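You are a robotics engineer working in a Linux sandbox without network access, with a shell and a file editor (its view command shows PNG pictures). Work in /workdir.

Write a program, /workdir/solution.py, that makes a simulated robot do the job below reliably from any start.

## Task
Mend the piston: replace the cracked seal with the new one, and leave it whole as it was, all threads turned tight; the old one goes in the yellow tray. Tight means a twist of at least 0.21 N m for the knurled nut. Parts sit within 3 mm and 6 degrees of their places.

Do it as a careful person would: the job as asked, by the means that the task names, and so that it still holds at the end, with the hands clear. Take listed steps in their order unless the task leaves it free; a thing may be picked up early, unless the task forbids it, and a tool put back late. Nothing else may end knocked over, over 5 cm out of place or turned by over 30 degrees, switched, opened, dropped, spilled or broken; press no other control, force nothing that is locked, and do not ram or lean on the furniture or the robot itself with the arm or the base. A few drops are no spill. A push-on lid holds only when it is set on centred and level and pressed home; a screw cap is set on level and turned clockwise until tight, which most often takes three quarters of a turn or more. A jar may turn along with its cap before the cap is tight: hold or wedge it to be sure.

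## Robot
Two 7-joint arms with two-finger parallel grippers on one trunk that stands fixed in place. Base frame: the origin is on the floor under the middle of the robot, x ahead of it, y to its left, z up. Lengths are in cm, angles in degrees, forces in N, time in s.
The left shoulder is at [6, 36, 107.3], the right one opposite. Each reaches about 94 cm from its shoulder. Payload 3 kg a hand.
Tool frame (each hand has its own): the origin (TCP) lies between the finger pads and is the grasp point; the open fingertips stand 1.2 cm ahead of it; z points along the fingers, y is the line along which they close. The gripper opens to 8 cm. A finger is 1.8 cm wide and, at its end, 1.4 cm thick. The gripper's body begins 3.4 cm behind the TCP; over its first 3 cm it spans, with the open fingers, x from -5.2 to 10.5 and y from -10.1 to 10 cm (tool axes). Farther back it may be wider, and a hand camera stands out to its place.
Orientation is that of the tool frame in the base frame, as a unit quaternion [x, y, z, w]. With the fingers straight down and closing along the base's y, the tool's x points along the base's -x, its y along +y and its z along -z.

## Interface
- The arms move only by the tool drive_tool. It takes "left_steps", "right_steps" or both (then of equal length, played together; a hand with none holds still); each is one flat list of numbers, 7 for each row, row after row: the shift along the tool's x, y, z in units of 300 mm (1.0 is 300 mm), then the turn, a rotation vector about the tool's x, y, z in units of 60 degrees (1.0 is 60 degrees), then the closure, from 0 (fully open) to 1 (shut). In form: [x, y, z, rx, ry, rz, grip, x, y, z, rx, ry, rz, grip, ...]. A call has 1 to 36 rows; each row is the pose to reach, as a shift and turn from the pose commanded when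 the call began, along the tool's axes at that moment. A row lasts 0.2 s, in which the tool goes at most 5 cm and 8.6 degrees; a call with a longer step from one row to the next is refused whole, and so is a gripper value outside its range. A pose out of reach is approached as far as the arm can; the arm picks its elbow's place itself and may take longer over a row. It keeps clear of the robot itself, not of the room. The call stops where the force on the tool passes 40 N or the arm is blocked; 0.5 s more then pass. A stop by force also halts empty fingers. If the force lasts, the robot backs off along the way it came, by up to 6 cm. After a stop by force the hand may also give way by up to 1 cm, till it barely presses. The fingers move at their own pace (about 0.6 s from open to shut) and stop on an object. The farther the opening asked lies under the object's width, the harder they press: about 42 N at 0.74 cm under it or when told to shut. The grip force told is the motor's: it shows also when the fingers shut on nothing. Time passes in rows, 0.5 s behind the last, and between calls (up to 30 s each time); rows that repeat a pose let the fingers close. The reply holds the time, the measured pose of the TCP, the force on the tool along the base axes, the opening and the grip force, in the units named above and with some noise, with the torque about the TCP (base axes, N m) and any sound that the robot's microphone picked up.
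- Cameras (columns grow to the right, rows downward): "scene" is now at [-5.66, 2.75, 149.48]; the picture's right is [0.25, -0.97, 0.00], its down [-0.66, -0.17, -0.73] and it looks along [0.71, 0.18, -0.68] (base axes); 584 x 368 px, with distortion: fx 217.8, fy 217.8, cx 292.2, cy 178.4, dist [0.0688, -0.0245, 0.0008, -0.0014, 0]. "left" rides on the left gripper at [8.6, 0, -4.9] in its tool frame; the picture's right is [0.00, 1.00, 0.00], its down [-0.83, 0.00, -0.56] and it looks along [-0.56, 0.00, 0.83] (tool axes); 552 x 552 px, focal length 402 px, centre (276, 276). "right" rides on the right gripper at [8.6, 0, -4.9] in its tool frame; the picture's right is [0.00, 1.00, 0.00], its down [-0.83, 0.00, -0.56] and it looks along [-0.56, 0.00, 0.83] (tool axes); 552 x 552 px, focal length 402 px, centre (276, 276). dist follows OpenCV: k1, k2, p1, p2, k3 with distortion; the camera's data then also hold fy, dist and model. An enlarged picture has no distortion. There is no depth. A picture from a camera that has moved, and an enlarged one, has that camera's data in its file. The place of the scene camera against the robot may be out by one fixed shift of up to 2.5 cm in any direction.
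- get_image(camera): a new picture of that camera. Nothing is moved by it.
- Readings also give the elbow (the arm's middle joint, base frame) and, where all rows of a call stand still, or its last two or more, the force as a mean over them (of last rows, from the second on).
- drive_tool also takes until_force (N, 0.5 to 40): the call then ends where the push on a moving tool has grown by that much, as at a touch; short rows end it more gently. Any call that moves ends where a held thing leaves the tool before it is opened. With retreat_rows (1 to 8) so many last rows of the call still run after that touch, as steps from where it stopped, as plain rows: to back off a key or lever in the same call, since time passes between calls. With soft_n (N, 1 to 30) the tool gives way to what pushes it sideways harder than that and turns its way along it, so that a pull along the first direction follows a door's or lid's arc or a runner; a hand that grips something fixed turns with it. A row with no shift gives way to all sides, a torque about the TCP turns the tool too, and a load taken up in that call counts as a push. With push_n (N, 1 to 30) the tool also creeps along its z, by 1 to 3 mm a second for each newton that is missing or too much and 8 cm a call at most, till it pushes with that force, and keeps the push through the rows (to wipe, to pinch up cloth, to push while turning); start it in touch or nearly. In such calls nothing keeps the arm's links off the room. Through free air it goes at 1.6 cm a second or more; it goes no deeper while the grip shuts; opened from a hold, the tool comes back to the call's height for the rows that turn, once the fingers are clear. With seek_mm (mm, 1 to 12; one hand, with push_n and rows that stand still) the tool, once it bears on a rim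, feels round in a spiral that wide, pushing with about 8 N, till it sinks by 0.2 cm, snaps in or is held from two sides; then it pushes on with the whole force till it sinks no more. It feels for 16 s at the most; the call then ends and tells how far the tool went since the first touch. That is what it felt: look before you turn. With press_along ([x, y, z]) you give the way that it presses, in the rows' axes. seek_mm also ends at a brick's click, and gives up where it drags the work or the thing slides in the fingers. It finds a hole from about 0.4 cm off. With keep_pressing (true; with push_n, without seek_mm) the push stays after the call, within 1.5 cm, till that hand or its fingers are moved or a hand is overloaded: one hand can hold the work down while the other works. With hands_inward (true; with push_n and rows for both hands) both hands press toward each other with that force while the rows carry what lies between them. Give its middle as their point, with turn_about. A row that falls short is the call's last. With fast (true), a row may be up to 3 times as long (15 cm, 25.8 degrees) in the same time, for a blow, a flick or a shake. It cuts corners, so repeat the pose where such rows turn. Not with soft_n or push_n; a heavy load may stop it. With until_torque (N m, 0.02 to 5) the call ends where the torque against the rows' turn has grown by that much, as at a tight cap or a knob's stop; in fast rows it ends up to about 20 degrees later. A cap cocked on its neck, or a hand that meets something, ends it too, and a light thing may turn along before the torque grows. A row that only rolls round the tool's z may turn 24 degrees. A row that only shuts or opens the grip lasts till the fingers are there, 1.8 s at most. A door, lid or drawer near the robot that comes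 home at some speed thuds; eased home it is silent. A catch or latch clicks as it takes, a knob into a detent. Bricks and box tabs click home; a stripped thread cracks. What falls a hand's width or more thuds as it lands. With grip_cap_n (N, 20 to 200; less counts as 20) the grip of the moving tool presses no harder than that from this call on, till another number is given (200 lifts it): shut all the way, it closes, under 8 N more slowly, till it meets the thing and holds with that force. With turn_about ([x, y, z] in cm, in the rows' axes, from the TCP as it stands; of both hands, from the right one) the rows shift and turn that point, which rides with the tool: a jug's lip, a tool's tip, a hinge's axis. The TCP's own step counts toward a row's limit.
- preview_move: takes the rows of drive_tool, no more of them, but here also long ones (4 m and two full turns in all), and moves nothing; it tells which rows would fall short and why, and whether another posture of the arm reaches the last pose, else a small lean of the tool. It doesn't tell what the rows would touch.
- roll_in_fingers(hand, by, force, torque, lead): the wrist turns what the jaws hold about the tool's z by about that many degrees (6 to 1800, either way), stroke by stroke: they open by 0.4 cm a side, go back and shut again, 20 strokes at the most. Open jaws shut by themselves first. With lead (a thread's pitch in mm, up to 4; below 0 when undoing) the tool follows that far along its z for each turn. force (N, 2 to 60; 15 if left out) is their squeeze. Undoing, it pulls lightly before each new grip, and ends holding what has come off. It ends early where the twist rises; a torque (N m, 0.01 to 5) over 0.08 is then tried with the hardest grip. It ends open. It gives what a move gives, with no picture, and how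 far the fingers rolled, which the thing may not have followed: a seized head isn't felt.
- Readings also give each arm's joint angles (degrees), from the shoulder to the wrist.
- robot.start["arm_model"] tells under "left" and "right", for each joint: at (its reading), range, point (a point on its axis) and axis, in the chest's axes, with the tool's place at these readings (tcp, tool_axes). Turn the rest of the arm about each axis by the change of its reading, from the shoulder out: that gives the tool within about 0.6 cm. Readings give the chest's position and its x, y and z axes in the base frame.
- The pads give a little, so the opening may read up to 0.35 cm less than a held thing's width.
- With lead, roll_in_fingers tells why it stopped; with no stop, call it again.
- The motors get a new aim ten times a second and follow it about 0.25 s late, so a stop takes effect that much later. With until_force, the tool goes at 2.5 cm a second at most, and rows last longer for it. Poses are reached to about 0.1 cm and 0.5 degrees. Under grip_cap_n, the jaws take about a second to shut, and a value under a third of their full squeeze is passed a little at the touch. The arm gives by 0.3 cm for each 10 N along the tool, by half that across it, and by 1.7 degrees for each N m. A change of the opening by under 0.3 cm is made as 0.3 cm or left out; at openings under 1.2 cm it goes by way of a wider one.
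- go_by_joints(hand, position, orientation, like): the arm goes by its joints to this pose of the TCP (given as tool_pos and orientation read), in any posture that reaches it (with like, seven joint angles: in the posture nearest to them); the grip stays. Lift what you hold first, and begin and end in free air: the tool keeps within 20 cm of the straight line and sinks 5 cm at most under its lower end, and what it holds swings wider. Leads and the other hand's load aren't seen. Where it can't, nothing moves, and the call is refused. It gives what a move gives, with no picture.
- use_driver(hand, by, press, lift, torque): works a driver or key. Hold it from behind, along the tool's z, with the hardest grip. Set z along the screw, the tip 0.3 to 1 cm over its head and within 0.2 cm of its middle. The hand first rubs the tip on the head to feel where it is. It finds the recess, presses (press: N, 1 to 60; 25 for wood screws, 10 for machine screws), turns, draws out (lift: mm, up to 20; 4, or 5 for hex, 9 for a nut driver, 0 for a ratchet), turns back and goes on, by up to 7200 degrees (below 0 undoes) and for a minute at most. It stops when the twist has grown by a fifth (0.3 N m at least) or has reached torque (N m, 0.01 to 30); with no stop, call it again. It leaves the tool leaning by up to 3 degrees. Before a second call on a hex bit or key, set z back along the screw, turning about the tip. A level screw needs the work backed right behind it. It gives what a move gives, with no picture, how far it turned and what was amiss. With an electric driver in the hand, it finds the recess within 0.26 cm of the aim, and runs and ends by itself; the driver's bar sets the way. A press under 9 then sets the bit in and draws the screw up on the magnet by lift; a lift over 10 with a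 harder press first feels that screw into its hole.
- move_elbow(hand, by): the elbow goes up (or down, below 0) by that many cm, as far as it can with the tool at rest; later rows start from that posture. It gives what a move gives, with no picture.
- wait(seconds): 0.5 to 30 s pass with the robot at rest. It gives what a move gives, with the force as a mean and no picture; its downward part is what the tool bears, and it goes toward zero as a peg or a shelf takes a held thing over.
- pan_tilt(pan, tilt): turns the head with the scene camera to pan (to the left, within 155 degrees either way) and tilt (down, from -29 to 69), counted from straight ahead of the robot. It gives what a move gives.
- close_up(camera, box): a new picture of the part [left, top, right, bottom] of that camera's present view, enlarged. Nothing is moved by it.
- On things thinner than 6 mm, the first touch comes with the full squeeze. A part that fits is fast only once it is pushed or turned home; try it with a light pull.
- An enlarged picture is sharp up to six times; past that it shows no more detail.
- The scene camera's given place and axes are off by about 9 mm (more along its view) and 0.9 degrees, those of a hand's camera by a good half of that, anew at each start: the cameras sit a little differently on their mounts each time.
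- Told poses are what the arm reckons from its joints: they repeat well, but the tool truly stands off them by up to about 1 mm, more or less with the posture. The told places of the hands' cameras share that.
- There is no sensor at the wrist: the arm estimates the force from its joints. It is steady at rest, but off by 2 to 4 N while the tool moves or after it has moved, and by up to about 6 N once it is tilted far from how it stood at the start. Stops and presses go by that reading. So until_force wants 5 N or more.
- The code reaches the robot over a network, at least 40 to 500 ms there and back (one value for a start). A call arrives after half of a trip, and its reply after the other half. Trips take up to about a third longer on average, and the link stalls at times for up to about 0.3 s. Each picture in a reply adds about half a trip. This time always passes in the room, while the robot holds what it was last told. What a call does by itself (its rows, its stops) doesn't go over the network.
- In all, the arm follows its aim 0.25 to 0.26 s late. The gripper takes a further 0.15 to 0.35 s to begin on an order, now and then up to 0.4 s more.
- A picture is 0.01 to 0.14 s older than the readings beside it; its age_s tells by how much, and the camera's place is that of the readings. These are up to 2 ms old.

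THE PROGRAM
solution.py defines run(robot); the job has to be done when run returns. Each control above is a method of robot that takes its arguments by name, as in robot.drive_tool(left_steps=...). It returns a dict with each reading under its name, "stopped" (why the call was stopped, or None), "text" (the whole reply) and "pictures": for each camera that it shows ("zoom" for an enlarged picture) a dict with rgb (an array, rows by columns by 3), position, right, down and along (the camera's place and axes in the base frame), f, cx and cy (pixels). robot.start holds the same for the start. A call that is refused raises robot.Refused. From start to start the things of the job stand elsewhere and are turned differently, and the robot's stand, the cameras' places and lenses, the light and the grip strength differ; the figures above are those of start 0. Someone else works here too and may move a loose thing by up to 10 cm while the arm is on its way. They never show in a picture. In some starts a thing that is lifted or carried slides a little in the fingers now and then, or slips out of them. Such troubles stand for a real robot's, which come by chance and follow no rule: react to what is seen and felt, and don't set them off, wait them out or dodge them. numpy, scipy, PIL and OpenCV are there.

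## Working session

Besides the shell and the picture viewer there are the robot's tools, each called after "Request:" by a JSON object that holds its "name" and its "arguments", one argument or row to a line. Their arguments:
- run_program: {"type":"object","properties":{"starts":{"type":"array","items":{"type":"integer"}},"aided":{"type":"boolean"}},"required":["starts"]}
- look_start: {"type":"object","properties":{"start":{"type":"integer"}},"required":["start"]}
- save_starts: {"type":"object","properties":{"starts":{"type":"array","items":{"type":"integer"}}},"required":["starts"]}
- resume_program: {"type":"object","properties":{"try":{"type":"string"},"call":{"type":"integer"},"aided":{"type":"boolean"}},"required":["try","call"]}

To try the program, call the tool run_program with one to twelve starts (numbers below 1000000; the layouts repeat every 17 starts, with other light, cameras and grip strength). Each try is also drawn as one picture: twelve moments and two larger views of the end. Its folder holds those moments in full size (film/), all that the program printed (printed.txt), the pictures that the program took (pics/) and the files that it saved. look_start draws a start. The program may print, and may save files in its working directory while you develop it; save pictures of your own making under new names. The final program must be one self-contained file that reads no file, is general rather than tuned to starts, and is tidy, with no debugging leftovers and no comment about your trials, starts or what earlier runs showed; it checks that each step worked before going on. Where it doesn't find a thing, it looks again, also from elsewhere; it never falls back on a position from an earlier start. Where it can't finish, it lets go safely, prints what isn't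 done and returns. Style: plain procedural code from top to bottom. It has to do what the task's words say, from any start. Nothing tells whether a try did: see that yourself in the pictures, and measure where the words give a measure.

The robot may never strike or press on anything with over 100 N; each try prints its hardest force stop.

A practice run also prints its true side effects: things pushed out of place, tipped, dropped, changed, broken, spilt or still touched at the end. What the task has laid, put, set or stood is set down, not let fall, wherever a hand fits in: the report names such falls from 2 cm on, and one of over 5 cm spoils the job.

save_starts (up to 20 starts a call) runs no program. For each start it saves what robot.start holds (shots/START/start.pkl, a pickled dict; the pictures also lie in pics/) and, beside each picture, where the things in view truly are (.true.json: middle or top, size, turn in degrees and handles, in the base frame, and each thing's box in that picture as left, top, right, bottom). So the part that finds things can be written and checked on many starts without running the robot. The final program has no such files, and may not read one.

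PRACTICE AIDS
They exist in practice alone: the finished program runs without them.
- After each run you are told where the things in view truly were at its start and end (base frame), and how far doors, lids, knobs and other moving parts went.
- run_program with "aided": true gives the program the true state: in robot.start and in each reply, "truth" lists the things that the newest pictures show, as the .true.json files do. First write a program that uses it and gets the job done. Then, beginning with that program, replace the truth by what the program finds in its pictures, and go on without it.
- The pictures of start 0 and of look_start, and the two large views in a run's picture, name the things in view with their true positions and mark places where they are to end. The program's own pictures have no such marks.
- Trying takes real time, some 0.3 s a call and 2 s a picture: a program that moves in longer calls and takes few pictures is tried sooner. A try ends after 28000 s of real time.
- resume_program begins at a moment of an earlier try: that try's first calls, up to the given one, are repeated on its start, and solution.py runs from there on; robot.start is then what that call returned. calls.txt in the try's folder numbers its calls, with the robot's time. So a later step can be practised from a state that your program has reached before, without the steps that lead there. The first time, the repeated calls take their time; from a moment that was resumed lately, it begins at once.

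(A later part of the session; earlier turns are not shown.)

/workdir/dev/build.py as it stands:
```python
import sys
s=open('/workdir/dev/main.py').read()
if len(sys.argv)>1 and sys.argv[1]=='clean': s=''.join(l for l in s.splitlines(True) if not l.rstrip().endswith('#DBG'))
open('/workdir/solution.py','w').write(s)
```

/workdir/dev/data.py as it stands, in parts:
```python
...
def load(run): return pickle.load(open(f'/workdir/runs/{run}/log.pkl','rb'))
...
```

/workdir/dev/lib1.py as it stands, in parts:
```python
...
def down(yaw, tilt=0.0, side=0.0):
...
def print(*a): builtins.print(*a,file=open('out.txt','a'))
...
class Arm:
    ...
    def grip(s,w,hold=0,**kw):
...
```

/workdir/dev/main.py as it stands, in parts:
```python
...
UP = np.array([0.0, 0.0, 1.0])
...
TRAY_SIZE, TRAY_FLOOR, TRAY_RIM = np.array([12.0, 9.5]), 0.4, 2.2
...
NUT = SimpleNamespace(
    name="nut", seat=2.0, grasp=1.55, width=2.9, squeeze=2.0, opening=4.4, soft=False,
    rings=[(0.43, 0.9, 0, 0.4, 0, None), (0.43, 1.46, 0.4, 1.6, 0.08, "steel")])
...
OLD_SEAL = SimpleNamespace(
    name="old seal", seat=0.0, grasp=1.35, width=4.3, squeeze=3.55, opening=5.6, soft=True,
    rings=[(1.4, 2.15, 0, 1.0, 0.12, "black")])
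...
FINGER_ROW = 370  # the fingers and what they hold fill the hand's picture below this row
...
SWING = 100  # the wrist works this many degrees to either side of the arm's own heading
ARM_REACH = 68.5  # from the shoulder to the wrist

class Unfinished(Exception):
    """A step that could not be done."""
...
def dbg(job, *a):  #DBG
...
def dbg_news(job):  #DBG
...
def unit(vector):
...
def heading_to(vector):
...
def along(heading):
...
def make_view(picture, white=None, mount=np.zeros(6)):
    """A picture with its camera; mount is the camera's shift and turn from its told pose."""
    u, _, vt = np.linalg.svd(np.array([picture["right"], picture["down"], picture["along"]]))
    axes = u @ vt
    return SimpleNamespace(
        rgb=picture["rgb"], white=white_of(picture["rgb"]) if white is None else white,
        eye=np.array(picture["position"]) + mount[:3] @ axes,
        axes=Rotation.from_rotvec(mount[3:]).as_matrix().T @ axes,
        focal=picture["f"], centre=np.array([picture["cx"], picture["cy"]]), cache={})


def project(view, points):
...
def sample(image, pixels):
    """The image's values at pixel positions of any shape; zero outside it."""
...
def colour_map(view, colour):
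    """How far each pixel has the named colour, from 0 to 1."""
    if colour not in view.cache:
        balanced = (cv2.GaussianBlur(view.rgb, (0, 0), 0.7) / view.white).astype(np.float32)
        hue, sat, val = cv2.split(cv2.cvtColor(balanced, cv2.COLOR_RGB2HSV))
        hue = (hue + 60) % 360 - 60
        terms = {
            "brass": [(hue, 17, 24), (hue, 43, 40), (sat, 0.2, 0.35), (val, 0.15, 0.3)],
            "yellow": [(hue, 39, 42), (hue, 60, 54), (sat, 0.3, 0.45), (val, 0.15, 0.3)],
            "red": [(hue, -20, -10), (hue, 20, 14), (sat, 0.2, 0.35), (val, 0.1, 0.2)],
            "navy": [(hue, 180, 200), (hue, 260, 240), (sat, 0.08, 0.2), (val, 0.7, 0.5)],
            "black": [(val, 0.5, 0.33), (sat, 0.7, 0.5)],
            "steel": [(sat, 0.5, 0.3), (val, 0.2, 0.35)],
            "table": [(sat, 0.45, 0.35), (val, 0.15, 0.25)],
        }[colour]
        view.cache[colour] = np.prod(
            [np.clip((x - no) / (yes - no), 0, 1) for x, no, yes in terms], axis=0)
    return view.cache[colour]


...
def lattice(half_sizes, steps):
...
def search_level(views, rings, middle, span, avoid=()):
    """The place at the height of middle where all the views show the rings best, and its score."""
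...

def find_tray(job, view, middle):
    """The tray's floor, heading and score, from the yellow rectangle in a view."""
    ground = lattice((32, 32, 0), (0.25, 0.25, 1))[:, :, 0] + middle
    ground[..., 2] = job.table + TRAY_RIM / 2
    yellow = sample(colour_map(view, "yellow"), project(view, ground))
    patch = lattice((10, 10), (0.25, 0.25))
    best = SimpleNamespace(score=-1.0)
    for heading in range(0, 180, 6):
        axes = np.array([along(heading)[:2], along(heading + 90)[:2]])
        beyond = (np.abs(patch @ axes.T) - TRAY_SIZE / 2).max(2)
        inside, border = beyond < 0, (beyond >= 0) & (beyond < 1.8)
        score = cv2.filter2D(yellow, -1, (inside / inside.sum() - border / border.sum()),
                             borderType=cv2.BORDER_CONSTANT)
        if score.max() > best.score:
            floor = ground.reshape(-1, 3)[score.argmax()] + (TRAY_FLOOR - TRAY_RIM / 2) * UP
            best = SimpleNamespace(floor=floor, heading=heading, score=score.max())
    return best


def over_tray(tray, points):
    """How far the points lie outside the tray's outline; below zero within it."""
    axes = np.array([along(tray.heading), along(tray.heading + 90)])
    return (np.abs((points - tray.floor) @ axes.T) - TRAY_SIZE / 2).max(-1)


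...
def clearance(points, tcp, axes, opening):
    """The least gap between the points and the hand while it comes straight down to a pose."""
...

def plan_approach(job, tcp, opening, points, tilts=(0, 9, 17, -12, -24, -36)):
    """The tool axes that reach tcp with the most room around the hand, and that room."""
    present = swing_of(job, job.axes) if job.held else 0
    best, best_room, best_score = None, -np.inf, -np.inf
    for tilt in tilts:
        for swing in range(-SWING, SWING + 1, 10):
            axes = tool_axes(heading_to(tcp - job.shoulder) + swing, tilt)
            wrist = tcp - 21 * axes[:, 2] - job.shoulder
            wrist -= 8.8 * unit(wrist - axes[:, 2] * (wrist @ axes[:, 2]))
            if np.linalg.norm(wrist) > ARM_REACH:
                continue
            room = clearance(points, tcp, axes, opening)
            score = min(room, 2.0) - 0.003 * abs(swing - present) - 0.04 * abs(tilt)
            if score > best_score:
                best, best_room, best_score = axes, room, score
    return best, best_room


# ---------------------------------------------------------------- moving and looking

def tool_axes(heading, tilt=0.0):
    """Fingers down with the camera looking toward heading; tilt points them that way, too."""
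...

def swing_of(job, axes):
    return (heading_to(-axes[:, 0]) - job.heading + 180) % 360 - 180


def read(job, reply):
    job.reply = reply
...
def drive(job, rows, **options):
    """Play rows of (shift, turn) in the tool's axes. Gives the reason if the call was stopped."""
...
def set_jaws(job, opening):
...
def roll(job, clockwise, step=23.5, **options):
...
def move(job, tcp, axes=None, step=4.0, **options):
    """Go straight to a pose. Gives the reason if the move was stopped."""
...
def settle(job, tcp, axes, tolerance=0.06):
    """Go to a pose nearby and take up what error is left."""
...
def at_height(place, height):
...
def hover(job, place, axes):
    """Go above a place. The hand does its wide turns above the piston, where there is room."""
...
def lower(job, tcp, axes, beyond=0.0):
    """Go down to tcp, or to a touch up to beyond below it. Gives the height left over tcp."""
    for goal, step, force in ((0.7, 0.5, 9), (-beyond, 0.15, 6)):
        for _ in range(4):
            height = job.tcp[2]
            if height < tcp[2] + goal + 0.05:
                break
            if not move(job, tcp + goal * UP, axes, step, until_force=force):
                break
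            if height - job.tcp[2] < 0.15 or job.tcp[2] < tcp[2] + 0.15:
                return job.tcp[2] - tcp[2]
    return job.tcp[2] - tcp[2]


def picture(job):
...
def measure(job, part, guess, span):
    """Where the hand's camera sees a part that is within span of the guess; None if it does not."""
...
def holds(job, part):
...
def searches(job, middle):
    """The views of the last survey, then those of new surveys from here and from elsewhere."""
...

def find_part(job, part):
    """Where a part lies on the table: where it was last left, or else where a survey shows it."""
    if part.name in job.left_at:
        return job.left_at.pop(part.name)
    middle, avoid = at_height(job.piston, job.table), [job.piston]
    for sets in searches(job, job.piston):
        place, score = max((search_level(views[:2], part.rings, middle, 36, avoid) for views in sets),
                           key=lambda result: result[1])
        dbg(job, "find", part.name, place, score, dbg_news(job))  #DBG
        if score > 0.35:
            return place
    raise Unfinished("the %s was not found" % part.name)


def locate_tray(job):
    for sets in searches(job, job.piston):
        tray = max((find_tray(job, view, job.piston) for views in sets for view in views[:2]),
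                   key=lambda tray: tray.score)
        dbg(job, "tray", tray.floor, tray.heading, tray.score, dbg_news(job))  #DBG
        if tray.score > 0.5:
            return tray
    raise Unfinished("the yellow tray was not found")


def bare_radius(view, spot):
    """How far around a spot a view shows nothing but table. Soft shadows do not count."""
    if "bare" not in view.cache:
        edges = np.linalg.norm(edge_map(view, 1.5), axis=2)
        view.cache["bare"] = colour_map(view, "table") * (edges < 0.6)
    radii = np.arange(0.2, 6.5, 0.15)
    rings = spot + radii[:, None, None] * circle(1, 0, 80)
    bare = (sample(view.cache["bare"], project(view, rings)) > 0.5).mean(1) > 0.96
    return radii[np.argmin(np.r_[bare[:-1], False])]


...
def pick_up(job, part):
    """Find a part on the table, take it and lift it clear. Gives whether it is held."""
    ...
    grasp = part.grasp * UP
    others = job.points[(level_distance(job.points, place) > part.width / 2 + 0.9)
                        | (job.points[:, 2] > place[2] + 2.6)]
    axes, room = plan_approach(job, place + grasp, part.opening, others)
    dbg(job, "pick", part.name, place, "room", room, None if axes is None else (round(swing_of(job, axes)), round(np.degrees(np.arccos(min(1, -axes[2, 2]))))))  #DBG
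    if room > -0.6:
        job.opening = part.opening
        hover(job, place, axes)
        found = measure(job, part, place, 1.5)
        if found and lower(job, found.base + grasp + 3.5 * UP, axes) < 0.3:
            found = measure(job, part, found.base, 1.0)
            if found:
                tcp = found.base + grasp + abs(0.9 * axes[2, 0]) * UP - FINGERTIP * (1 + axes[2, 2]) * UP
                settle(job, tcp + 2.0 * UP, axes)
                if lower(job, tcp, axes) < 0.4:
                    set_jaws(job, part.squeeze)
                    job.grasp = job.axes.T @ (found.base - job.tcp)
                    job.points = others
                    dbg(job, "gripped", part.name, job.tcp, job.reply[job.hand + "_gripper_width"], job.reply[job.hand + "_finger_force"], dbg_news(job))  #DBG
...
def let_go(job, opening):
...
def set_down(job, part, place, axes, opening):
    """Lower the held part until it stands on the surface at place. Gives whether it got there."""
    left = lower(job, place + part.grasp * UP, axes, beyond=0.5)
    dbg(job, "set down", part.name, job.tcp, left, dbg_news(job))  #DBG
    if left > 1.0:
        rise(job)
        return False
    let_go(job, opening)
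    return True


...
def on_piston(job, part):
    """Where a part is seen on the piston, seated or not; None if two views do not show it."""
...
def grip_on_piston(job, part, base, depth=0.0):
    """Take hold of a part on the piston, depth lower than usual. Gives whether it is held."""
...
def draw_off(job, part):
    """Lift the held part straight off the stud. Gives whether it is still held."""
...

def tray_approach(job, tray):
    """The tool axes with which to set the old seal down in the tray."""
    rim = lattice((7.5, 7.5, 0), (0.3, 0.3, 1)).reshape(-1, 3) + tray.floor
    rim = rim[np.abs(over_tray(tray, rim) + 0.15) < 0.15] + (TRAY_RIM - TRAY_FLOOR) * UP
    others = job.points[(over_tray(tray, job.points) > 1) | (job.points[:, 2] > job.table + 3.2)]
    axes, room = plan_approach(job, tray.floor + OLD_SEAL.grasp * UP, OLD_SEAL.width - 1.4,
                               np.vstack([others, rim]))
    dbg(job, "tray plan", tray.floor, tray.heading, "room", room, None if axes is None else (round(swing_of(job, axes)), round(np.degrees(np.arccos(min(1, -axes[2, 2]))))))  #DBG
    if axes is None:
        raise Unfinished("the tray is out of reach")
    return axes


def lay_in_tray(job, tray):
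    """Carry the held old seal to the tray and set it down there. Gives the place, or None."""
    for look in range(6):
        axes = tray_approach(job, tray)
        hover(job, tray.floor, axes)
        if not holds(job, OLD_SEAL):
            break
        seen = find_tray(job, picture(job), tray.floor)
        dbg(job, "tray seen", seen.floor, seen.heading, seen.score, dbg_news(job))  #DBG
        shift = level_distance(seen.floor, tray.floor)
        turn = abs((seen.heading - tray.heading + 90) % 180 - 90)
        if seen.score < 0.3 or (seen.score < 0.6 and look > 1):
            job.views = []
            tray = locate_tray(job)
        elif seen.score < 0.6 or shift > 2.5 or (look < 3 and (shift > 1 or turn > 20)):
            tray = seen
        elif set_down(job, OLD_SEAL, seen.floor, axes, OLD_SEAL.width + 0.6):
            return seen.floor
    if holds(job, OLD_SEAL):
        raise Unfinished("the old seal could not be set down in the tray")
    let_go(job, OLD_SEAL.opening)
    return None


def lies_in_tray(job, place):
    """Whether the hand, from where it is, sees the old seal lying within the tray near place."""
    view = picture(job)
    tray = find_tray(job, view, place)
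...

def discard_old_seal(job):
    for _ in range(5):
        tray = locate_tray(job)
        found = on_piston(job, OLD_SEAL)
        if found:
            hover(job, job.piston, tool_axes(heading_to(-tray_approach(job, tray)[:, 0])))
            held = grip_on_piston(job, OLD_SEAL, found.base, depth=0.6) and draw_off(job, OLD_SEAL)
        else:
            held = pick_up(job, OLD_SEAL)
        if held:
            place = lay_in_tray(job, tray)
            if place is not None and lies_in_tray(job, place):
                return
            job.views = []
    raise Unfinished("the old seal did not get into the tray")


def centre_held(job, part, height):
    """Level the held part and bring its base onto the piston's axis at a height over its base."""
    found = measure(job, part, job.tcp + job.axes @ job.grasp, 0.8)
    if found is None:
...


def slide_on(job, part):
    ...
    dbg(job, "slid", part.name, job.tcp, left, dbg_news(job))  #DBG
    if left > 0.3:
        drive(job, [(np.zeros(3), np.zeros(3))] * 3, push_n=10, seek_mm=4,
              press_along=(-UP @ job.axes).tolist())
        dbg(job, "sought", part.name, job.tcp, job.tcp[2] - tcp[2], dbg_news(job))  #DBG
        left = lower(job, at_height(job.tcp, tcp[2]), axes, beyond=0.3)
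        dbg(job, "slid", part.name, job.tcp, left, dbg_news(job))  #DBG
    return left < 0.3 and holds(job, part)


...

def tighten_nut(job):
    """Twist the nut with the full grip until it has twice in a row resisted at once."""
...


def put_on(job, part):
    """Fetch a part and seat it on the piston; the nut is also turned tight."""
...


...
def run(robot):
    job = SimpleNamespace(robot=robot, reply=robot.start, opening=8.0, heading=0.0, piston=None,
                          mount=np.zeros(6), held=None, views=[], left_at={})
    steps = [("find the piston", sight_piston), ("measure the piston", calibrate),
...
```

```bash
cd /workdir && for s in 8 2 4 5 27; do echo S$s; cat runs/014_start$s/ser.txt | sed 's/0\.\([0-9][0-9]\)\//.\1\//g'; done
```

```text
S8
undo idle -0.02 y-90 | shut 0.00 2.83 f33| -.11/2 -.06/4 .05/6 -.08/8 -.03/11 .01/13 .01/15 -.02/17 -.03/19 .04/21 -.07/23 -.08/25 .06/27 .02/29 -.03/31 -.06/33 -.01/35 -.08/37 .15/39 -.06/41 wait -0.05 open .06/41
do idle 0.00 y-49 | shut 0.01 2.86 f32| -.02/-4 -.05/-6 .02/-9 -.04/-11 -.04/-12 -.04/-15 .09/-16 .03/-19 .00/-21 -.11/-23 -.07/-25 .03/-27 .03/-29 .04/-31 .08/-33 .09/-35 .02/-37 .03/-39 .08/-41 .08/-43 .03/-45 .16/-47 .23/-49 .26/-51 .24/-52 .26/-54 .26/-56 .38/-57 .41/-57 .30/-58 .45/-58 .38/-58 .33/-58 .30/-58 .32/-59 .23/-59 .16/-59 .09/-59 .09/-59 .02/-59 .07/-59 -.12/-59 -.09/-59 -.17/-59 .07/-59 wait -0.24 open -.04/-59
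undo idle 0.04 y-110 | shut 0.04 2.90 f34| -.46/0 -.35/1 -.39/1 -.35/1 -.28/1 -.34/1 -.33/2 -.22/2 -.28/2 -.19/2 -.01/2 -.04/2 .04/2 -.07/2 -.40/2 -.29/4 -.24/6 -.33/7 -.17/10 -.12/12 wait -0.01 open .00/12
S2
undo idle 0.11 y-45 | shut 0.06 2.88 f35| .06/2 -.09/4 -.09/6 -.08/8 -.08/10 -.04/12 .00/14 .07/16 .06/18 .12/21 -.06/22 -.01/24 .06/26 -.01/29 .04/30 .08/33 -.02/34 -.02/37 .02/39 -.05/41 wait -0.04 open .00/41
do idle -0.03 y-4 | shut 0.05 2.82 f34| -.03/-2 .12/-4 .12/-6 .09/-8 -.03/-10 -.04/-12 .07/-14 .10/-16 .11/-18 .08/-20 .04/-22 .08/-24 .04/-26 .01/-28 .02/-30 .10/-32 .12/-34 .10/-36 .15/-38 .18/-40 .18/-42 .16/-44 .28/-46 .16/-48 .13/-50 .32/-51 .25/-53 .28/-55 .45/-57 .39/-59 .45/-60 .62/-61 .59/-61 .55/-62 .53/-62 .53/-62 .49/-62 .29/-62 .27/-63 .33/-63 .18/-63 .17/-63 .18/-63 .10/-63 .13/-63 wait -0.09 open .04/-63
undo idle -0.04 y-68 | shut 0.10 2.94 f38| -.35/0 -.35/1 -.23/1 -.17/1 .03/1 -.11/1 -.17/1 -.06/1 -.01/1 -.04/1 -.40/1 -.53/2 -.21/4 -.20/6 -.25/8 -.24/10 -.17/12 -.13/14 -.22/16 -.19/18 wait -0.08 open -.03/19
S4
undo idle 0.08 y-45 | shut -0.01 2.90 f33| -.12/2 -.11/4 -.21/6 -.16/8 -.03/10 -.03/12 .03/14 .01/16 .09/18 .03/20 .05/22 -.02/24 .10/26 -.19/28 .03/30 .06/32 .04/34 -.11/36 -.15/38 -.02/40 wait -0.03 open -.01/40
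do idle -0.01 y-5 | shut 0.01 2.83 f28| -.19/-2 -.05/-4 -.03/-6 -.03/-8 -.09/-10 -.06/-12 .09/-14 -.09/-16 -.04/-18 -.06/-19 -.11/-22 .09/-24 .07/-25 .18/-28 .06/-30 .06/-31 .09/-33 .07/-35 .14/-37 .20/-39 .13/-41 .15/-43 .18/-45 .18/-47 .18/-49 .29/-51 .26/-52 .48/-54 .58/-56 .37/-57 .30/-59 .50/-60 .27/-61 .50/-61 .61/-61 .36/-61 .42/-61 .24/-62 .39/-62 .36/-62 .27/-62 .16/-62 .20/-62 .12/-62 .23/-62 wait -0.14 open .11/-62
undo idle -0.03 y-67 | shut 0.08 2.93 f33| -.25/0 -.26/0 -.20/0 -.16/0 -.01/0 .04/1 .04/1 .02/1 .05/1 -.23/1 -.34/1 -.48/3 -.35/5 -.23/7 -.08/9 -.19/11 -.21/13 -.34/15 -.34/17 -.14/19 wait -0.10 open -.02/20
S5
undo idle 0.08 y-90 | shut 0.03 2.81 f41| -.06/2 -.03/4 -.05/6 .04/8 .00/10 .02/12 .05/14 .12/16 .06/18 .09/20 .13/22 .15/24 .06/26 -.02/28 .08/30 .06/32 .17/34 .09/36 .02/39 .06/40 wait 0.08 open .14/40
do idle 0.06 y-50 | shut 0.04 2.85 f35| .12/-2 .01/-4 .08/-6 .02/-8 .04/-10 .14/-12 .14/-14 .08/-16 .08/-18 .04/-20 .01/-22 .01/-25 .10/-26 .03/-28 .06/-30 .13/-32 .11/-34 .16/-36 .22/-38 .11/-40 .14/-42 .27/-44 .29/-46 .34/-48 .37/-50 .45/-52 .52/-54 .56/-56 .48/-57 .58/-58 .48/-58 .57/-58 .38/-59 .41/-59 .43/-59 .39/-59 .34/-59 .26/-59 .11/-60 .28/-60 .21/-60 .04/-60 .02/-60 .12/-59 .31/-60 wait 0.15 open .03/-60
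undo idle 0.06 y-110 | shut 0.02 2.89 f36| -.23/1 -.32/3 -.06/5 -.09/7 -.21/9 -.13/11 -.07/13 -.02/15 -.03/17 .07/19 .05/21 -.01/23 -.01/25 .03/27 .02/29 .09/31 .06/33 .05/35 .06/37 .05/39 wait 0.08 open .15/40
S27
undo idle 0.03 y-90 | shut -0.03 2.83 f30| -.01/2 -.02/4 -.12/6 -.01/8 -.07/10 -.06/12 -.03/15 -.07/17 -.20/19 -.02/21 -.01/23 .07/25 -.09/27 -.07/29 -.17/31 -.16/33 -.19/35 -.14/37 -.17/39 -.13/41 wait -0.12 open -.11/41
do idle 0.00 y-49 | shut 0.01 2.89 f29| .10/-2 -.07/-4 -.11/-6 .00/-8 -.19/-10 -.16/-12 -.16/-14 -.06/-16 .00/-18 .01/-20 -.03/-22 -.07/-24 -.16/-26 -.04/-28 -.07/-30 -.06/-32 .00/-34 .04/-36 .02/-38 -.05/-40 .02/-42 .06/-44 .02/-46 .02/-48 .08/-50 .10/-52 .19/-54 .18/-56 .16/-56 .30/-56 .29/-57 .39/-57 .33/-57 .13/-57 .16/-57 .05/-57 .04/-57 -.03/-58 .04/-58 -.05/-58 .02/-58 .01/-58 .01/-58 .30/-58 .41/-58 wait 0.07 open .02/-58
undo idle -0.10 y-108 | shut -0.19 2.89 f29| -.49/1 -.38/3 -.40/5 -.35/7 -.19/9 -.11/11 -.07/13 -.16/15 -.11/17 -.18/19 -.16/21 -.15/23 .00/25 -.10/27 .02/29 .06/31 -.02/33 -.05/35 -.19/37 -.18/39 wait -0.18 open .00/40
```

```bash
cd /workdir && python - <<'E'
s=open('dev/main.py').read()
def rep(a,b,n=1):
    global s
    assert s.count(a)==n,(a,s.count(a))
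    s=s.replace(a,b)
rep('''"yellow": [(hue, 39, 42), (hue, 60, 54), (sat, 0.3, 0.45), (val, 0.15, 0.3)],''','''"yellow": [(hue, 29, 34), (hue, 64, 58), (sat, 0.22, 0.36), (val, 0.08, 0.16)],''')
a=s.index("def find_tray("); b=s.index("def over_tray(")
s=s[:a]+'''def find_tray(job, views, middle):
    """The tray's floor, heading and score, from the yellow rectangle in some views."""
    ground = lattice((32, 32, 0), (0.25, 0.25, 1))[:, :, 0] + at_height(middle, job.table + TRAY_FLOOR)
    votes, count = 0, 0
    for view in views:
        pixels = project(view, np.array([ground, ground + (TRAY_RIM - TRAY_FLOOR) * UP]))
        shown = sample(np.ones_like(colour_map(view, "yellow"))[:FINGER_ROW], pixels).min(0)
        votes += shown * (sample(colour_map(view, "yellow"), pixels).min(0) - 0.5)
        count += shown
    patch = lattice((10, 10), (0.25, 0.25))
    best = SimpleNamespace(score=-1.0)
    for heading in range(0, 180, 5):
        axes = np.array([along(heading)[:2], along(heading + 90)[:2]])
        beyond = (np.abs(patch @ axes.T) - TRAY_SIZE / 2).max(2)
        inside, border = (beyond < 0) * np.where(beyond > -2, 1, 0.3), (beyond >= 0) & (beyond < 1.8)
        score = cv2.filter2D(votes / np.maximum(count, 1), -1,
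                             inside / inside.sum() - border / border.sum(),
                             borderType=cv2.BORDER_CONSTANT)
        if score.max() > best.score:
            best = SimpleNamespace(floor=ground.reshape(-1, 3)[score.argmax()], heading=heading,
                                   score=score.max())
    return best


'''+s[b:]
open('dev/main.py','w').write(s)
E
cat > dev/t22.py <<'E'
import sys, pickle, json, glob, re, os
sys.path.insert(0,'dev')
import main
from main import *
from PIL import Image
np.set_printoptions(precision=2,suppress=True)
true={1:(76,-36.9,-77),2:(67.4,35,124),3:(61.7,-30.4,-118),4:(66.3,36.9,101),5:(70.8,-32.2,-87),6:(83.2,8.7,-42),7:(81.5,20.4,-54),8:(76.7,-36.9,-113),9:(77.5,11.1,-69),11:(60.7,-33.4,-84),13:(78.1,9.1,-44),14:(84.1,14.2,31)}
def rep(t,T): return "(%.1f %.1f %d s%.2f)"%(t.floor[0]-T[0],t.floor[1]-T[1],(t.heading-T[2]-90+90)%180-90,t.score)
for s,T in true.items():
    run='runs/013_start%d'%s
    d=pickle.load(open(run+'/survey1.pkl','rb'))
    job=SimpleNamespace(table=d['table'])
    views=[SimpleNamespace(cache={},**w) for vs in d['views'] for w in vs]
    out=[rep(find_tray(job,views,d['piston']),T)]
    m=[l for l in open(run+'/out.txt') if ' mount [' in l][-1]
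    g=re.findall(r'\[(.*?)\]',m); mount=np.r_[np.array(g[1].split(),float),np.radians(np.array(g[2].split(),float))]
    for f in sorted(glob.glob(run+'/pics/*t.png'))[2:]:
        p=json.load(open(f[:-3]+'json'))
        if p['position'][2]<95 and np.hypot(p['position'][0]-T[0],p['position'][1]-T[1])<11 and len(out)<5:
            p['rgb']=np.array(Image.open(f).convert('RGB'))
            out.append(os.path.basename(f)[:3]+rep(find_tray(job,[make_view(p,views[0].white,mount)],np.r_[T[:2],0]),T))
    print(s,*out)
E
python dev/t22.py
```

```text
1 (-0.1 -0.1 2 s0.83) 177(0.0 0.0 2 s0.91) 179(0.0 0.0 2 s0.91) 182(0.0 0.0 2 s0.91) 201(0.0 0.0 -3 s0.88)
2 (0.1 -0.1 1 s0.88) 178(0.0 0.0 1 s0.88) 185(0.0 0.0 1 s0.83)
3 (0.0 0.1 -2 s0.92) 207(0.0 -0.2 -2 s0.88) 214(0.0 0.0 -2 s0.83) 253(0.0 0.0 -2 s0.89) 259(0.0 -0.2 -2 s0.83)
4 (-0.1 0.0 -1 s0.84) 174(0.0 -0.2 -1 s0.84) 181(0.0 -0.2 -1 s0.81)
5 (-0.1 -0.0 -3 s0.89) 180(0.0 0.0 2 s0.89) 187(0.2 0.0 2 s0.84)
6 (-0.2 0.0 2 s0.92)
7 (-0.0 -0.0 -1 s0.90) 179(0.0 -0.2 -1 s0.89) 181(0.0 -0.2 -1 s0.85) 188(0.2 -0.2 -1 s0.76)
8 (-0.1 0.2 -2 s0.92) 182(-0.2 0.0 -2 s0.91) 189(-0.2 0.0 -2 s0.85) 230(-0.2 0.0 -2 s0.91) 232(-0.2 0.0 -2 s0.89)
9 (-0.0 0.0 -1 s0.94) 176(0.0 0.0 -1 s0.91) 183(0.0 -0.2 -1 s0.84)
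11 (0.1 -0.1 -1 s0.95) 206(0.0 0.0 -1 s0.91) 213(0.2 0.0 -1 s0.87) 248(0.2 0.0 -1 s0.90) 255(0.2 0.0 -1 s0.86)
13 (-0.0 0.1 -1 s0.95) 178(0.2 -0.2 -1 s0.86) 185(0.2 -0.2 -1 s0.78)
14 (-0.0 -0.1 -1 s0.93) 174(0.2 0.0 -1 s0.83)
```

```bash
cd /workdir && L(){ grep -v 'force on the tool changed' runs/013_start$1/out.txt | cut -c1-190 | awk -v a=$2 -v b=$3 '$1>=a && $1<=b'; }; L 1 289 352; awk '$1>=289 && $1<=306' runs/013_start1/trace.txt | cut -c1-50; echo; awk '$1>=170 && $1<=188' runs/013_start11/trace.txt | sed -e 's/el \[[^F]*F/F/' | cut -c1-150;  awk '$1>=222 && $1<=233' runs/013_start3/trace.txt | sed -e 's/el \[[^F]*F/F/' | cut -c1-150
```

```text
 289.6 in tray [ 75.68 -37.74  74.41] 0.758 [ 75.93 -37.74  74.41] 0.583 -4.698 {'cra': ([76.0, -37.4, 74.9], 79.0, 0)}
 289.6 == fit the new seal
 289.6 find new seal [ 69.18 -13.74  74.01] 0.79 
 289.6 pick new seal [ 69.18 -13.74  74.01] room 1.991 (-69, 0)
 296.4   fit 15 new seal [ 69.08 -13.79  74.25] off [-0.1  -0.06  0.24] lean 0.312 q 0.568 
 302.7   fit 16 new seal [ 69.08 -13.79  74.24] off [ 0.01  0.01 -0.01] lean 0.712 q 0.0 {'new': ([74.0, -9.2, 74.5], 34.0, 0)}
 320.4 survey [ 69.93 -26.49  81.61] 1556 236 
 320.4 find new seal [74.18 -9.24 74.01] 0.741 
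 320.4 pick new seal [74.18 -9.24 74.01] room 1.887 (13, 0)
 325.2   fit 17 new seal [74.02 -9.24 74.24] off [-0.16 -0.    0.23] lean 0.22 q 0.605 
 332.3   fit 18 new seal [74.   -9.21 74.01] off [-0.01  0.03 -0.23] lean 0.084 q 0.592 
 338.2 gripped new seal [74.   -9.23 75.41] 3.6 3.2 {'new': ([74.0, -9.2, 74.5], 33.0, 0)}
 349.5   fit 19 new seal [ 69.88 -26.45  83.59] off [-0.04  0.02 -0.07] lean 0.141 q 0.651 {'new': ([70.0, -26.4, 84.2], 33.0, 0)}
 289.6 r [ 75.97 -37.51  88.21] sw -110 el [32.21,
 292.6 r [ 69.95 -26.47  88.23] sw -110 el [28.09,
 294.6 r [ 69.97 -26.46  88.18] sw -69 el [28.51, 
 296.4 r [ 69.16 -13.72  88.21] sw -69 el [28.5, -
 300.9 r [ 69.12 -13.86  79.83] sw -69 el [31.2, -
 302.7 r [ 69.04 -13.75  79.08] sw -69 el [31.4, -
 304.8 r [ 69.04 -13.76  88.24] sw -69 el [28.3, -
 306.0 r [ 65.23 -12.3   94.01] sw -69 el [24.19, 

 170.7 r [ 70.02 -21.49  86.33] sw 100 F [0.2, -1.5, -1.4] T [0.12, 0.14, 0.2] w 2.81 36.0 
 172.4 r [ 70.03 -21.45  88.34] sw 100 F [0.8, -0.1, -1.4] T [-0.07, 0.09, 0.09] w 2.81 35.4 
 176.8 r [ 70.08 -21.49  88.32] sw -14 F [0.0, 0.4, 0.2] T [-0.05, 0.1, 0.05] w 2.81 36.1 
 178.6 r [ 60.03 -18.33  88.36] sw -15 F [-0.1, -1.3, -0.3] T [0.07, -0.05, 0.05] w 2.81 35.7 
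 183.8 r [ 59.98 -18.41  77.91] sw -14 F [-0.3, -0.1, 0.3] T [-0.05, -0.06, 0.23] w 1.83 0.0 stopped in row 21 (right hand): the held thing left the t
 185.5 r [ 60.02 -18.42  76.91] sw -14 F [-0.2, -0.5, 1.7] T [-0.06, 0.02, -0.04] w 1.83 0.1 stopped in row 5 (right hand): the force on the tool chan
 186.8 r [ 60.02 -18.42  76.91] sw -14 F [0.1, -1.0, 1.6] T [-0.03, 0.03, -0.02] w 1.83 0.1 stopped in row 3 (right hand): the force on the tool chang
 222.5 r [ 70.01 -21.6   83.09] sw 13 F [0.4, 0.3, 1.1] T [0.05, 0.02, 0.16] w 5.68 0.1 
 224.3 r [ 69.92 -21.5   82.36] sw 13 F [0.3, 1.0, 0.8] T [0.06, 0.07, 0.11] w 5.68 0.1 
 225.6 r [ 69.93 -21.53  82.38] sw 13 F [0.4, 0.7, 0.0] T [0.16, 0.05, 0.11] w 4.3 41.9 
 227.6 r [ 69.91 -21.55  86.19] sw 13 F [0.2, 0.3, -0.2] T [0.0, 0.12, 0.05] w 3.03 17.9 stopped in row 8 (right hand): the held thing left the tool;
 229.5 r [ 70.   -21.55  88.21] sw 13 F [0.5, 1.7, -0.4] T [-0.16, 0.01, 0.05] w 3.52 0.1 
 231.0 r [ 70.01 -21.55  88.2 ] sw 13 F [0.7, 1.6, -0.4] T [-0.16, 0.03, 0.05] w 3.52 0.0 
 232.3 r [ 70.01 -21.55  88.21] sw 13 F [0.5, 1.6, -0.4] T [-0.16, 0.01, 0.05] w 3.52 0.0 
```

```bash
cd /workdir && python - <<'E'
s=open('dev/main.py').read()
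def rep(a,b,n=1):
    global s
    assert s.count(a)==n,(a,s.count(a))
    s=s.replace(a,b)
rep("ARM_REACH = 68.5  # from the shoulder to the wrist","ARM_REACH = 70.0  # from the shoulder to the wrist\nTIGHT = 0.34  # N m; the nut needs 0.21, and the arm's torque reading is rough")
a=s.index("def plan_approach("); b=s.index("# ---------------------------------------------------------------- moving and looking")
s=s[:a]+'''def plan_approach(job, tcp, opening, points, tilts=(0, 9, 17, -12, -24, -36)):
    """The tool axes that reach tcp with the most room around the hand, and that room."""
    present = swing_of(job, job.axes) if job.held else 0
    best, best_room, best_score = None, -np.inf, -np.inf
    for tilt in tilts:
        for swing in np.sign(job.shoulder[1]) * np.arange(-180, SWING + 1, 10):
            axes = tool_axes(heading_to(tcp - job.shoulder) + swing, tilt)
            wrist = tcp - 21 * axes[:, 2] - job.shoulder
            reach = np.linalg.norm(wrist - 8.8 * unit(wrist - axes[:, 2] * (wrist @ axes[:, 2])))
            strain = (0.003 * abs(swing - present) + 0.02 * max(0, abs(swing) - SWING)
                      + 0.04 * abs(tilt) + 0.4 * max(0, reach - ARM_REACH + 2))
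            if reach > ARM_REACH or 2.0 - strain < best_score:
                continue
            room = clearance(points, tcp, axes, opening)
            score = min(room, 2.0) + 3 * min(room - 0.4, 0) - strain
            if score > best_score:
                best, best_room, best_score = axes, room, score
    return best, best_room


'''+s[b:]
rep('''def swing_of(job, axes):
    return (heading_to(-axes[:, 0]) - job.heading + 180) % 360 - 180
''','''def swing_of(job, axes):
    """The hand's heading against the arm's, counted within the wrist's range."""
    lowest = -180 - 45 * np.sign(job.shoulder[1])
    return (heading_to(-axes[:, 0]) - job.heading - lowest) % 360 + lowest
''')
rep('''            if not move(job, tcp + goal * UP, axes, step, until_force=force):
                break
            if height - job.tcp[2] < 0.15 or job.tcp[2] < tcp[2] + 0.15:
''','''            if not move(job, tcp + goal * UP, axes, step, until_force=force):
                break
            if (job.tcp[2] > height - 0.15 or job.tcp[2] < tcp[2] + 0.15
                    or (job.held and not holds(job, job.held))):
''')
a=s.index("def locate_tray("); b=s.index("def bare_radius(")
s=s[:a]+'''def locate_tray(job):
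    for sets in searches(job, job.piston):
        tray = find_tray(job, sets[0] + sets[1], job.piston)
        dbg(job, "tray", tray.floor, tray.heading, tray.score, dbg_news(job))  #DBG
        if tray.score > 0.55:
            return tray
    raise Unfinished("the yellow tray was not found")


'''+s[b:]
rep('''def find_part(job, part):
    """Where a part lies on the table: where it was last left, or else where a survey shows it."""
    if part.name in job.left_at:
        return job.left_at.pop(part.name)
    middle, avoid = at_height(job.piston, job.table), [job.piston]
''','''def find_part(job, part):
    """Where a part lies on the table: where it was last left, or else where a survey shows it."""
    if part.name in job.left_at:
        return job.left_at.pop(part.name)
    middle = at_height(job.piston, job.table)
    avoid = [job.piston, *job.left_at.values(), *job.mistaken]
''')
rep('''        found = measure(job, part, place, 1.5)
        if found and lower''','''        found = measure(job, part, place, 1.5)
        job.mistaken = [] if found else job.mistaken + [place]
        if found and lower''')
rep("held=None, views=[], left_at={})","held=None, views=[], left_at={}, mistaken=[])")
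rep('''    left = lower(job, place + part.grasp * UP, axes, beyond=0.5)
    dbg(job, "set down", part.name, job.tcp, left, dbg_news(job))  #DBG
    if left > 1.0:
''','''    left = lower(job, place - part.grasp * axes[:, 2], axes, beyond=0.5)
    dbg(job, "set down", part.name, job.tcp, left, dbg_news(job))  #DBG
    if left > 1.5 and holds(job, part):
''')
rep('''"""Lower the held part until it stands on the surface at place. Gives whether it got there."""''','''"""Lower the held part onto the surface at place. Gives whether the hand is rid of it."""''')
a=s.index("def tray_approach("); b=s.index("def discard_old_seal(")
s=s[:a]+'''def tray_approach(job, tray):
    """Where in the tray to set the old seal down, in its middle if there is room, and the tool axes."""
    rim = lattice((7.5, 7.5, 0), (0.3, 0.3, 1)).reshape(-1, 3) + tray.floor
    rim = rim[np.abs(over_tray(tray, rim) + 0.15) < 0.15] + (TRAY_RIM - TRAY_FLOOR) * UP
    others = job.points[(over_tray(tray, job.points) > 1) | (job.points[:, 2] > job.table + 3.2)]
    plans = []
    for shift in (0, 2.2, -2.2):
        place = tray.floor + shift * along(tray.heading)
        axes, room = plan_approach(job, place + OLD_SEAL.grasp * UP, OLD_SEAL.width,
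                                   np.vstack([others, rim]))
        dbg(job, "tray plan", place, tray.heading, "room", room, None if axes is None else (round(swing_of(job, axes)), round(np.degrees(np.arccos(min(1, -axes[2, 2]))))))  #DBG
        plans.append((room, place, axes))
        if room > 0.3:
            break
    room, place, axes = max(plans, key=lambda plan: plan[0])
    if room < -1.0:
        raise Unfinished("the tray is out of reach")
    return place, axes


def lay_in_tray(job, tray):
    """Carry the held old seal to the tray and set it down. Gives whether it is then seen there."""
    for _ in range(6):
        place, axes = tray_approach(job, tray)
        hover(job, place, axes)
        if not holds(job, OLD_SEAL):
            let_go(job, OLD_SEAL.opening)
            return False
        seen = find_tray(job, [picture(job)], place)
        dbg(job, "tray seen", seen.floor, seen.heading, seen.score, dbg_news(job))  #DBG
        shift = seen.floor - tray.floor
        turn = abs((seen.heading - tray.heading + 90) % 180 - 90)
        if seen.score < 0.4:
            job.views = []
            tray = locate_tray(job)
        elif np.linalg.norm(shift) > 0.8 or turn > 12:
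            job.points = job.points[(over_tray(tray, job.points) > 1)
                                    | (job.points[:, 2] > job.table + 3.2)]
            tray = seen
        elif set_down(job, OLD_SEAL, place + shift, axes, OLD_SEAL.width + 0.6):
            view = picture(job)
            base, score = search_level([view], OLD_SEAL.rings, seen.floor, 4)
            seen = find_tray(job, [view], place)
            dbg(job, "in tray", seen.floor, seen.score, base, score, over_tray(seen, base), dbg_news(job))  #DBG
            return seen.score > 0.4 and score > 0.3 and over_tray(seen, base) < -2.0
    raise Unfinished("the old seal could not be set down in the tray")


'''+s[b:]
a=s.index("def discard_old_seal("); b=s.index("def centre_held(")
s=s[:a]+'''def discard_old_seal(job):
    for _ in range(5):
        tray = locate_tray(job)
        found = on_piston(job, OLD_SEAL)
        if found:
            hover(job, job.piston, tool_axes(heading_to(-tray_approach(job, tray)[1][:, 0])))
            held = grip_on_piston(job, OLD_SEAL, found.base, depth=0.6) and draw_off(job, OLD_SEAL)
        else:
            held = pick_up(job, OLD_SEAL)
        if held and lay_in_tray(job, tray):
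            return
        job.views = []
    raise Unfinished("the old seal did not get into the tray")


'''+s[b:]
a=s.index("def tighten_nut("); b=s.index("def put_on(")
s=s[:a]+'''def twist(job, clockwise):
    """Roll the hand a little, and give the torque against it once it is at rest."""
    roll(job, clockwise)
    return job.reply[job.hand + "_wrist_torque"][2]


def tighten_nut(job):
    """Twist the nut in small steps with the full grip. Gives whether it was felt to be tight."""
    best = 0.0
    for _ in range(3):
        settle(job, job.piston + (NUT.seat + NUT.grasp) * UP, tool_axes(job.heading + 60), 0.1)
        idle = np.mean([twist(job, 3) for _ in range(4)])
        set_jaws(job, NUT.squeeze)
        felt = [0.0] * 3
        while len(felt) < 45 and best < TIGHT:
            felt.append(twist(job, 2) - idle)
            best = max(best, np.mean(felt[-4:]))
        set_jaws(job, NUT.opening)
        dbg(job, "tighten", idle, np.array(felt[3:]), best, dbg_news(job))  #DBG
        if best > 0.85 * TIGHT:
            return True
    return False


'''+s[b:]
rep("        left = lower(job, at_height(job.tcp, tcp[2]), axes, beyond=0.3)\n","        left = lower(job, at_height(job.tcp, tcp[2]), axes, beyond=0.3)\n")
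rep("    if left > 0.3:\n        drive(","    if left > 0.3 and holds(job, part):\n        drive(")
rep('''mount=np.zeros(6), held=None''','''shoulder=None, mount=np.zeros(6), held=None''')
open('dev/main.py','w').write(s)
E
sed -i 's/, shoulder=None, mount/, mount/; s/ shoulder=None, mount/ mount/' dev/main.py; grep -n -A2 "job = SimpleNamespace" dev/main.py; python dev/build.py && python -c "import ast;ast.parse(open('/workdir/solution.py').read())" && python -m pyflakes solution.py
```

```text
1159:    job = SimpleNamespace(robot=robot, reply=robot.start, opening=8.0, heading=0.0, piston=None,
1160-                          mount=np.zeros(6), held=None, views=[], left_at={}, mistaken=[])
1161-    steps = [("find the piston", sight_piston), ("measure the piston", calibrate),
python3.13: No module named pyflakes
```

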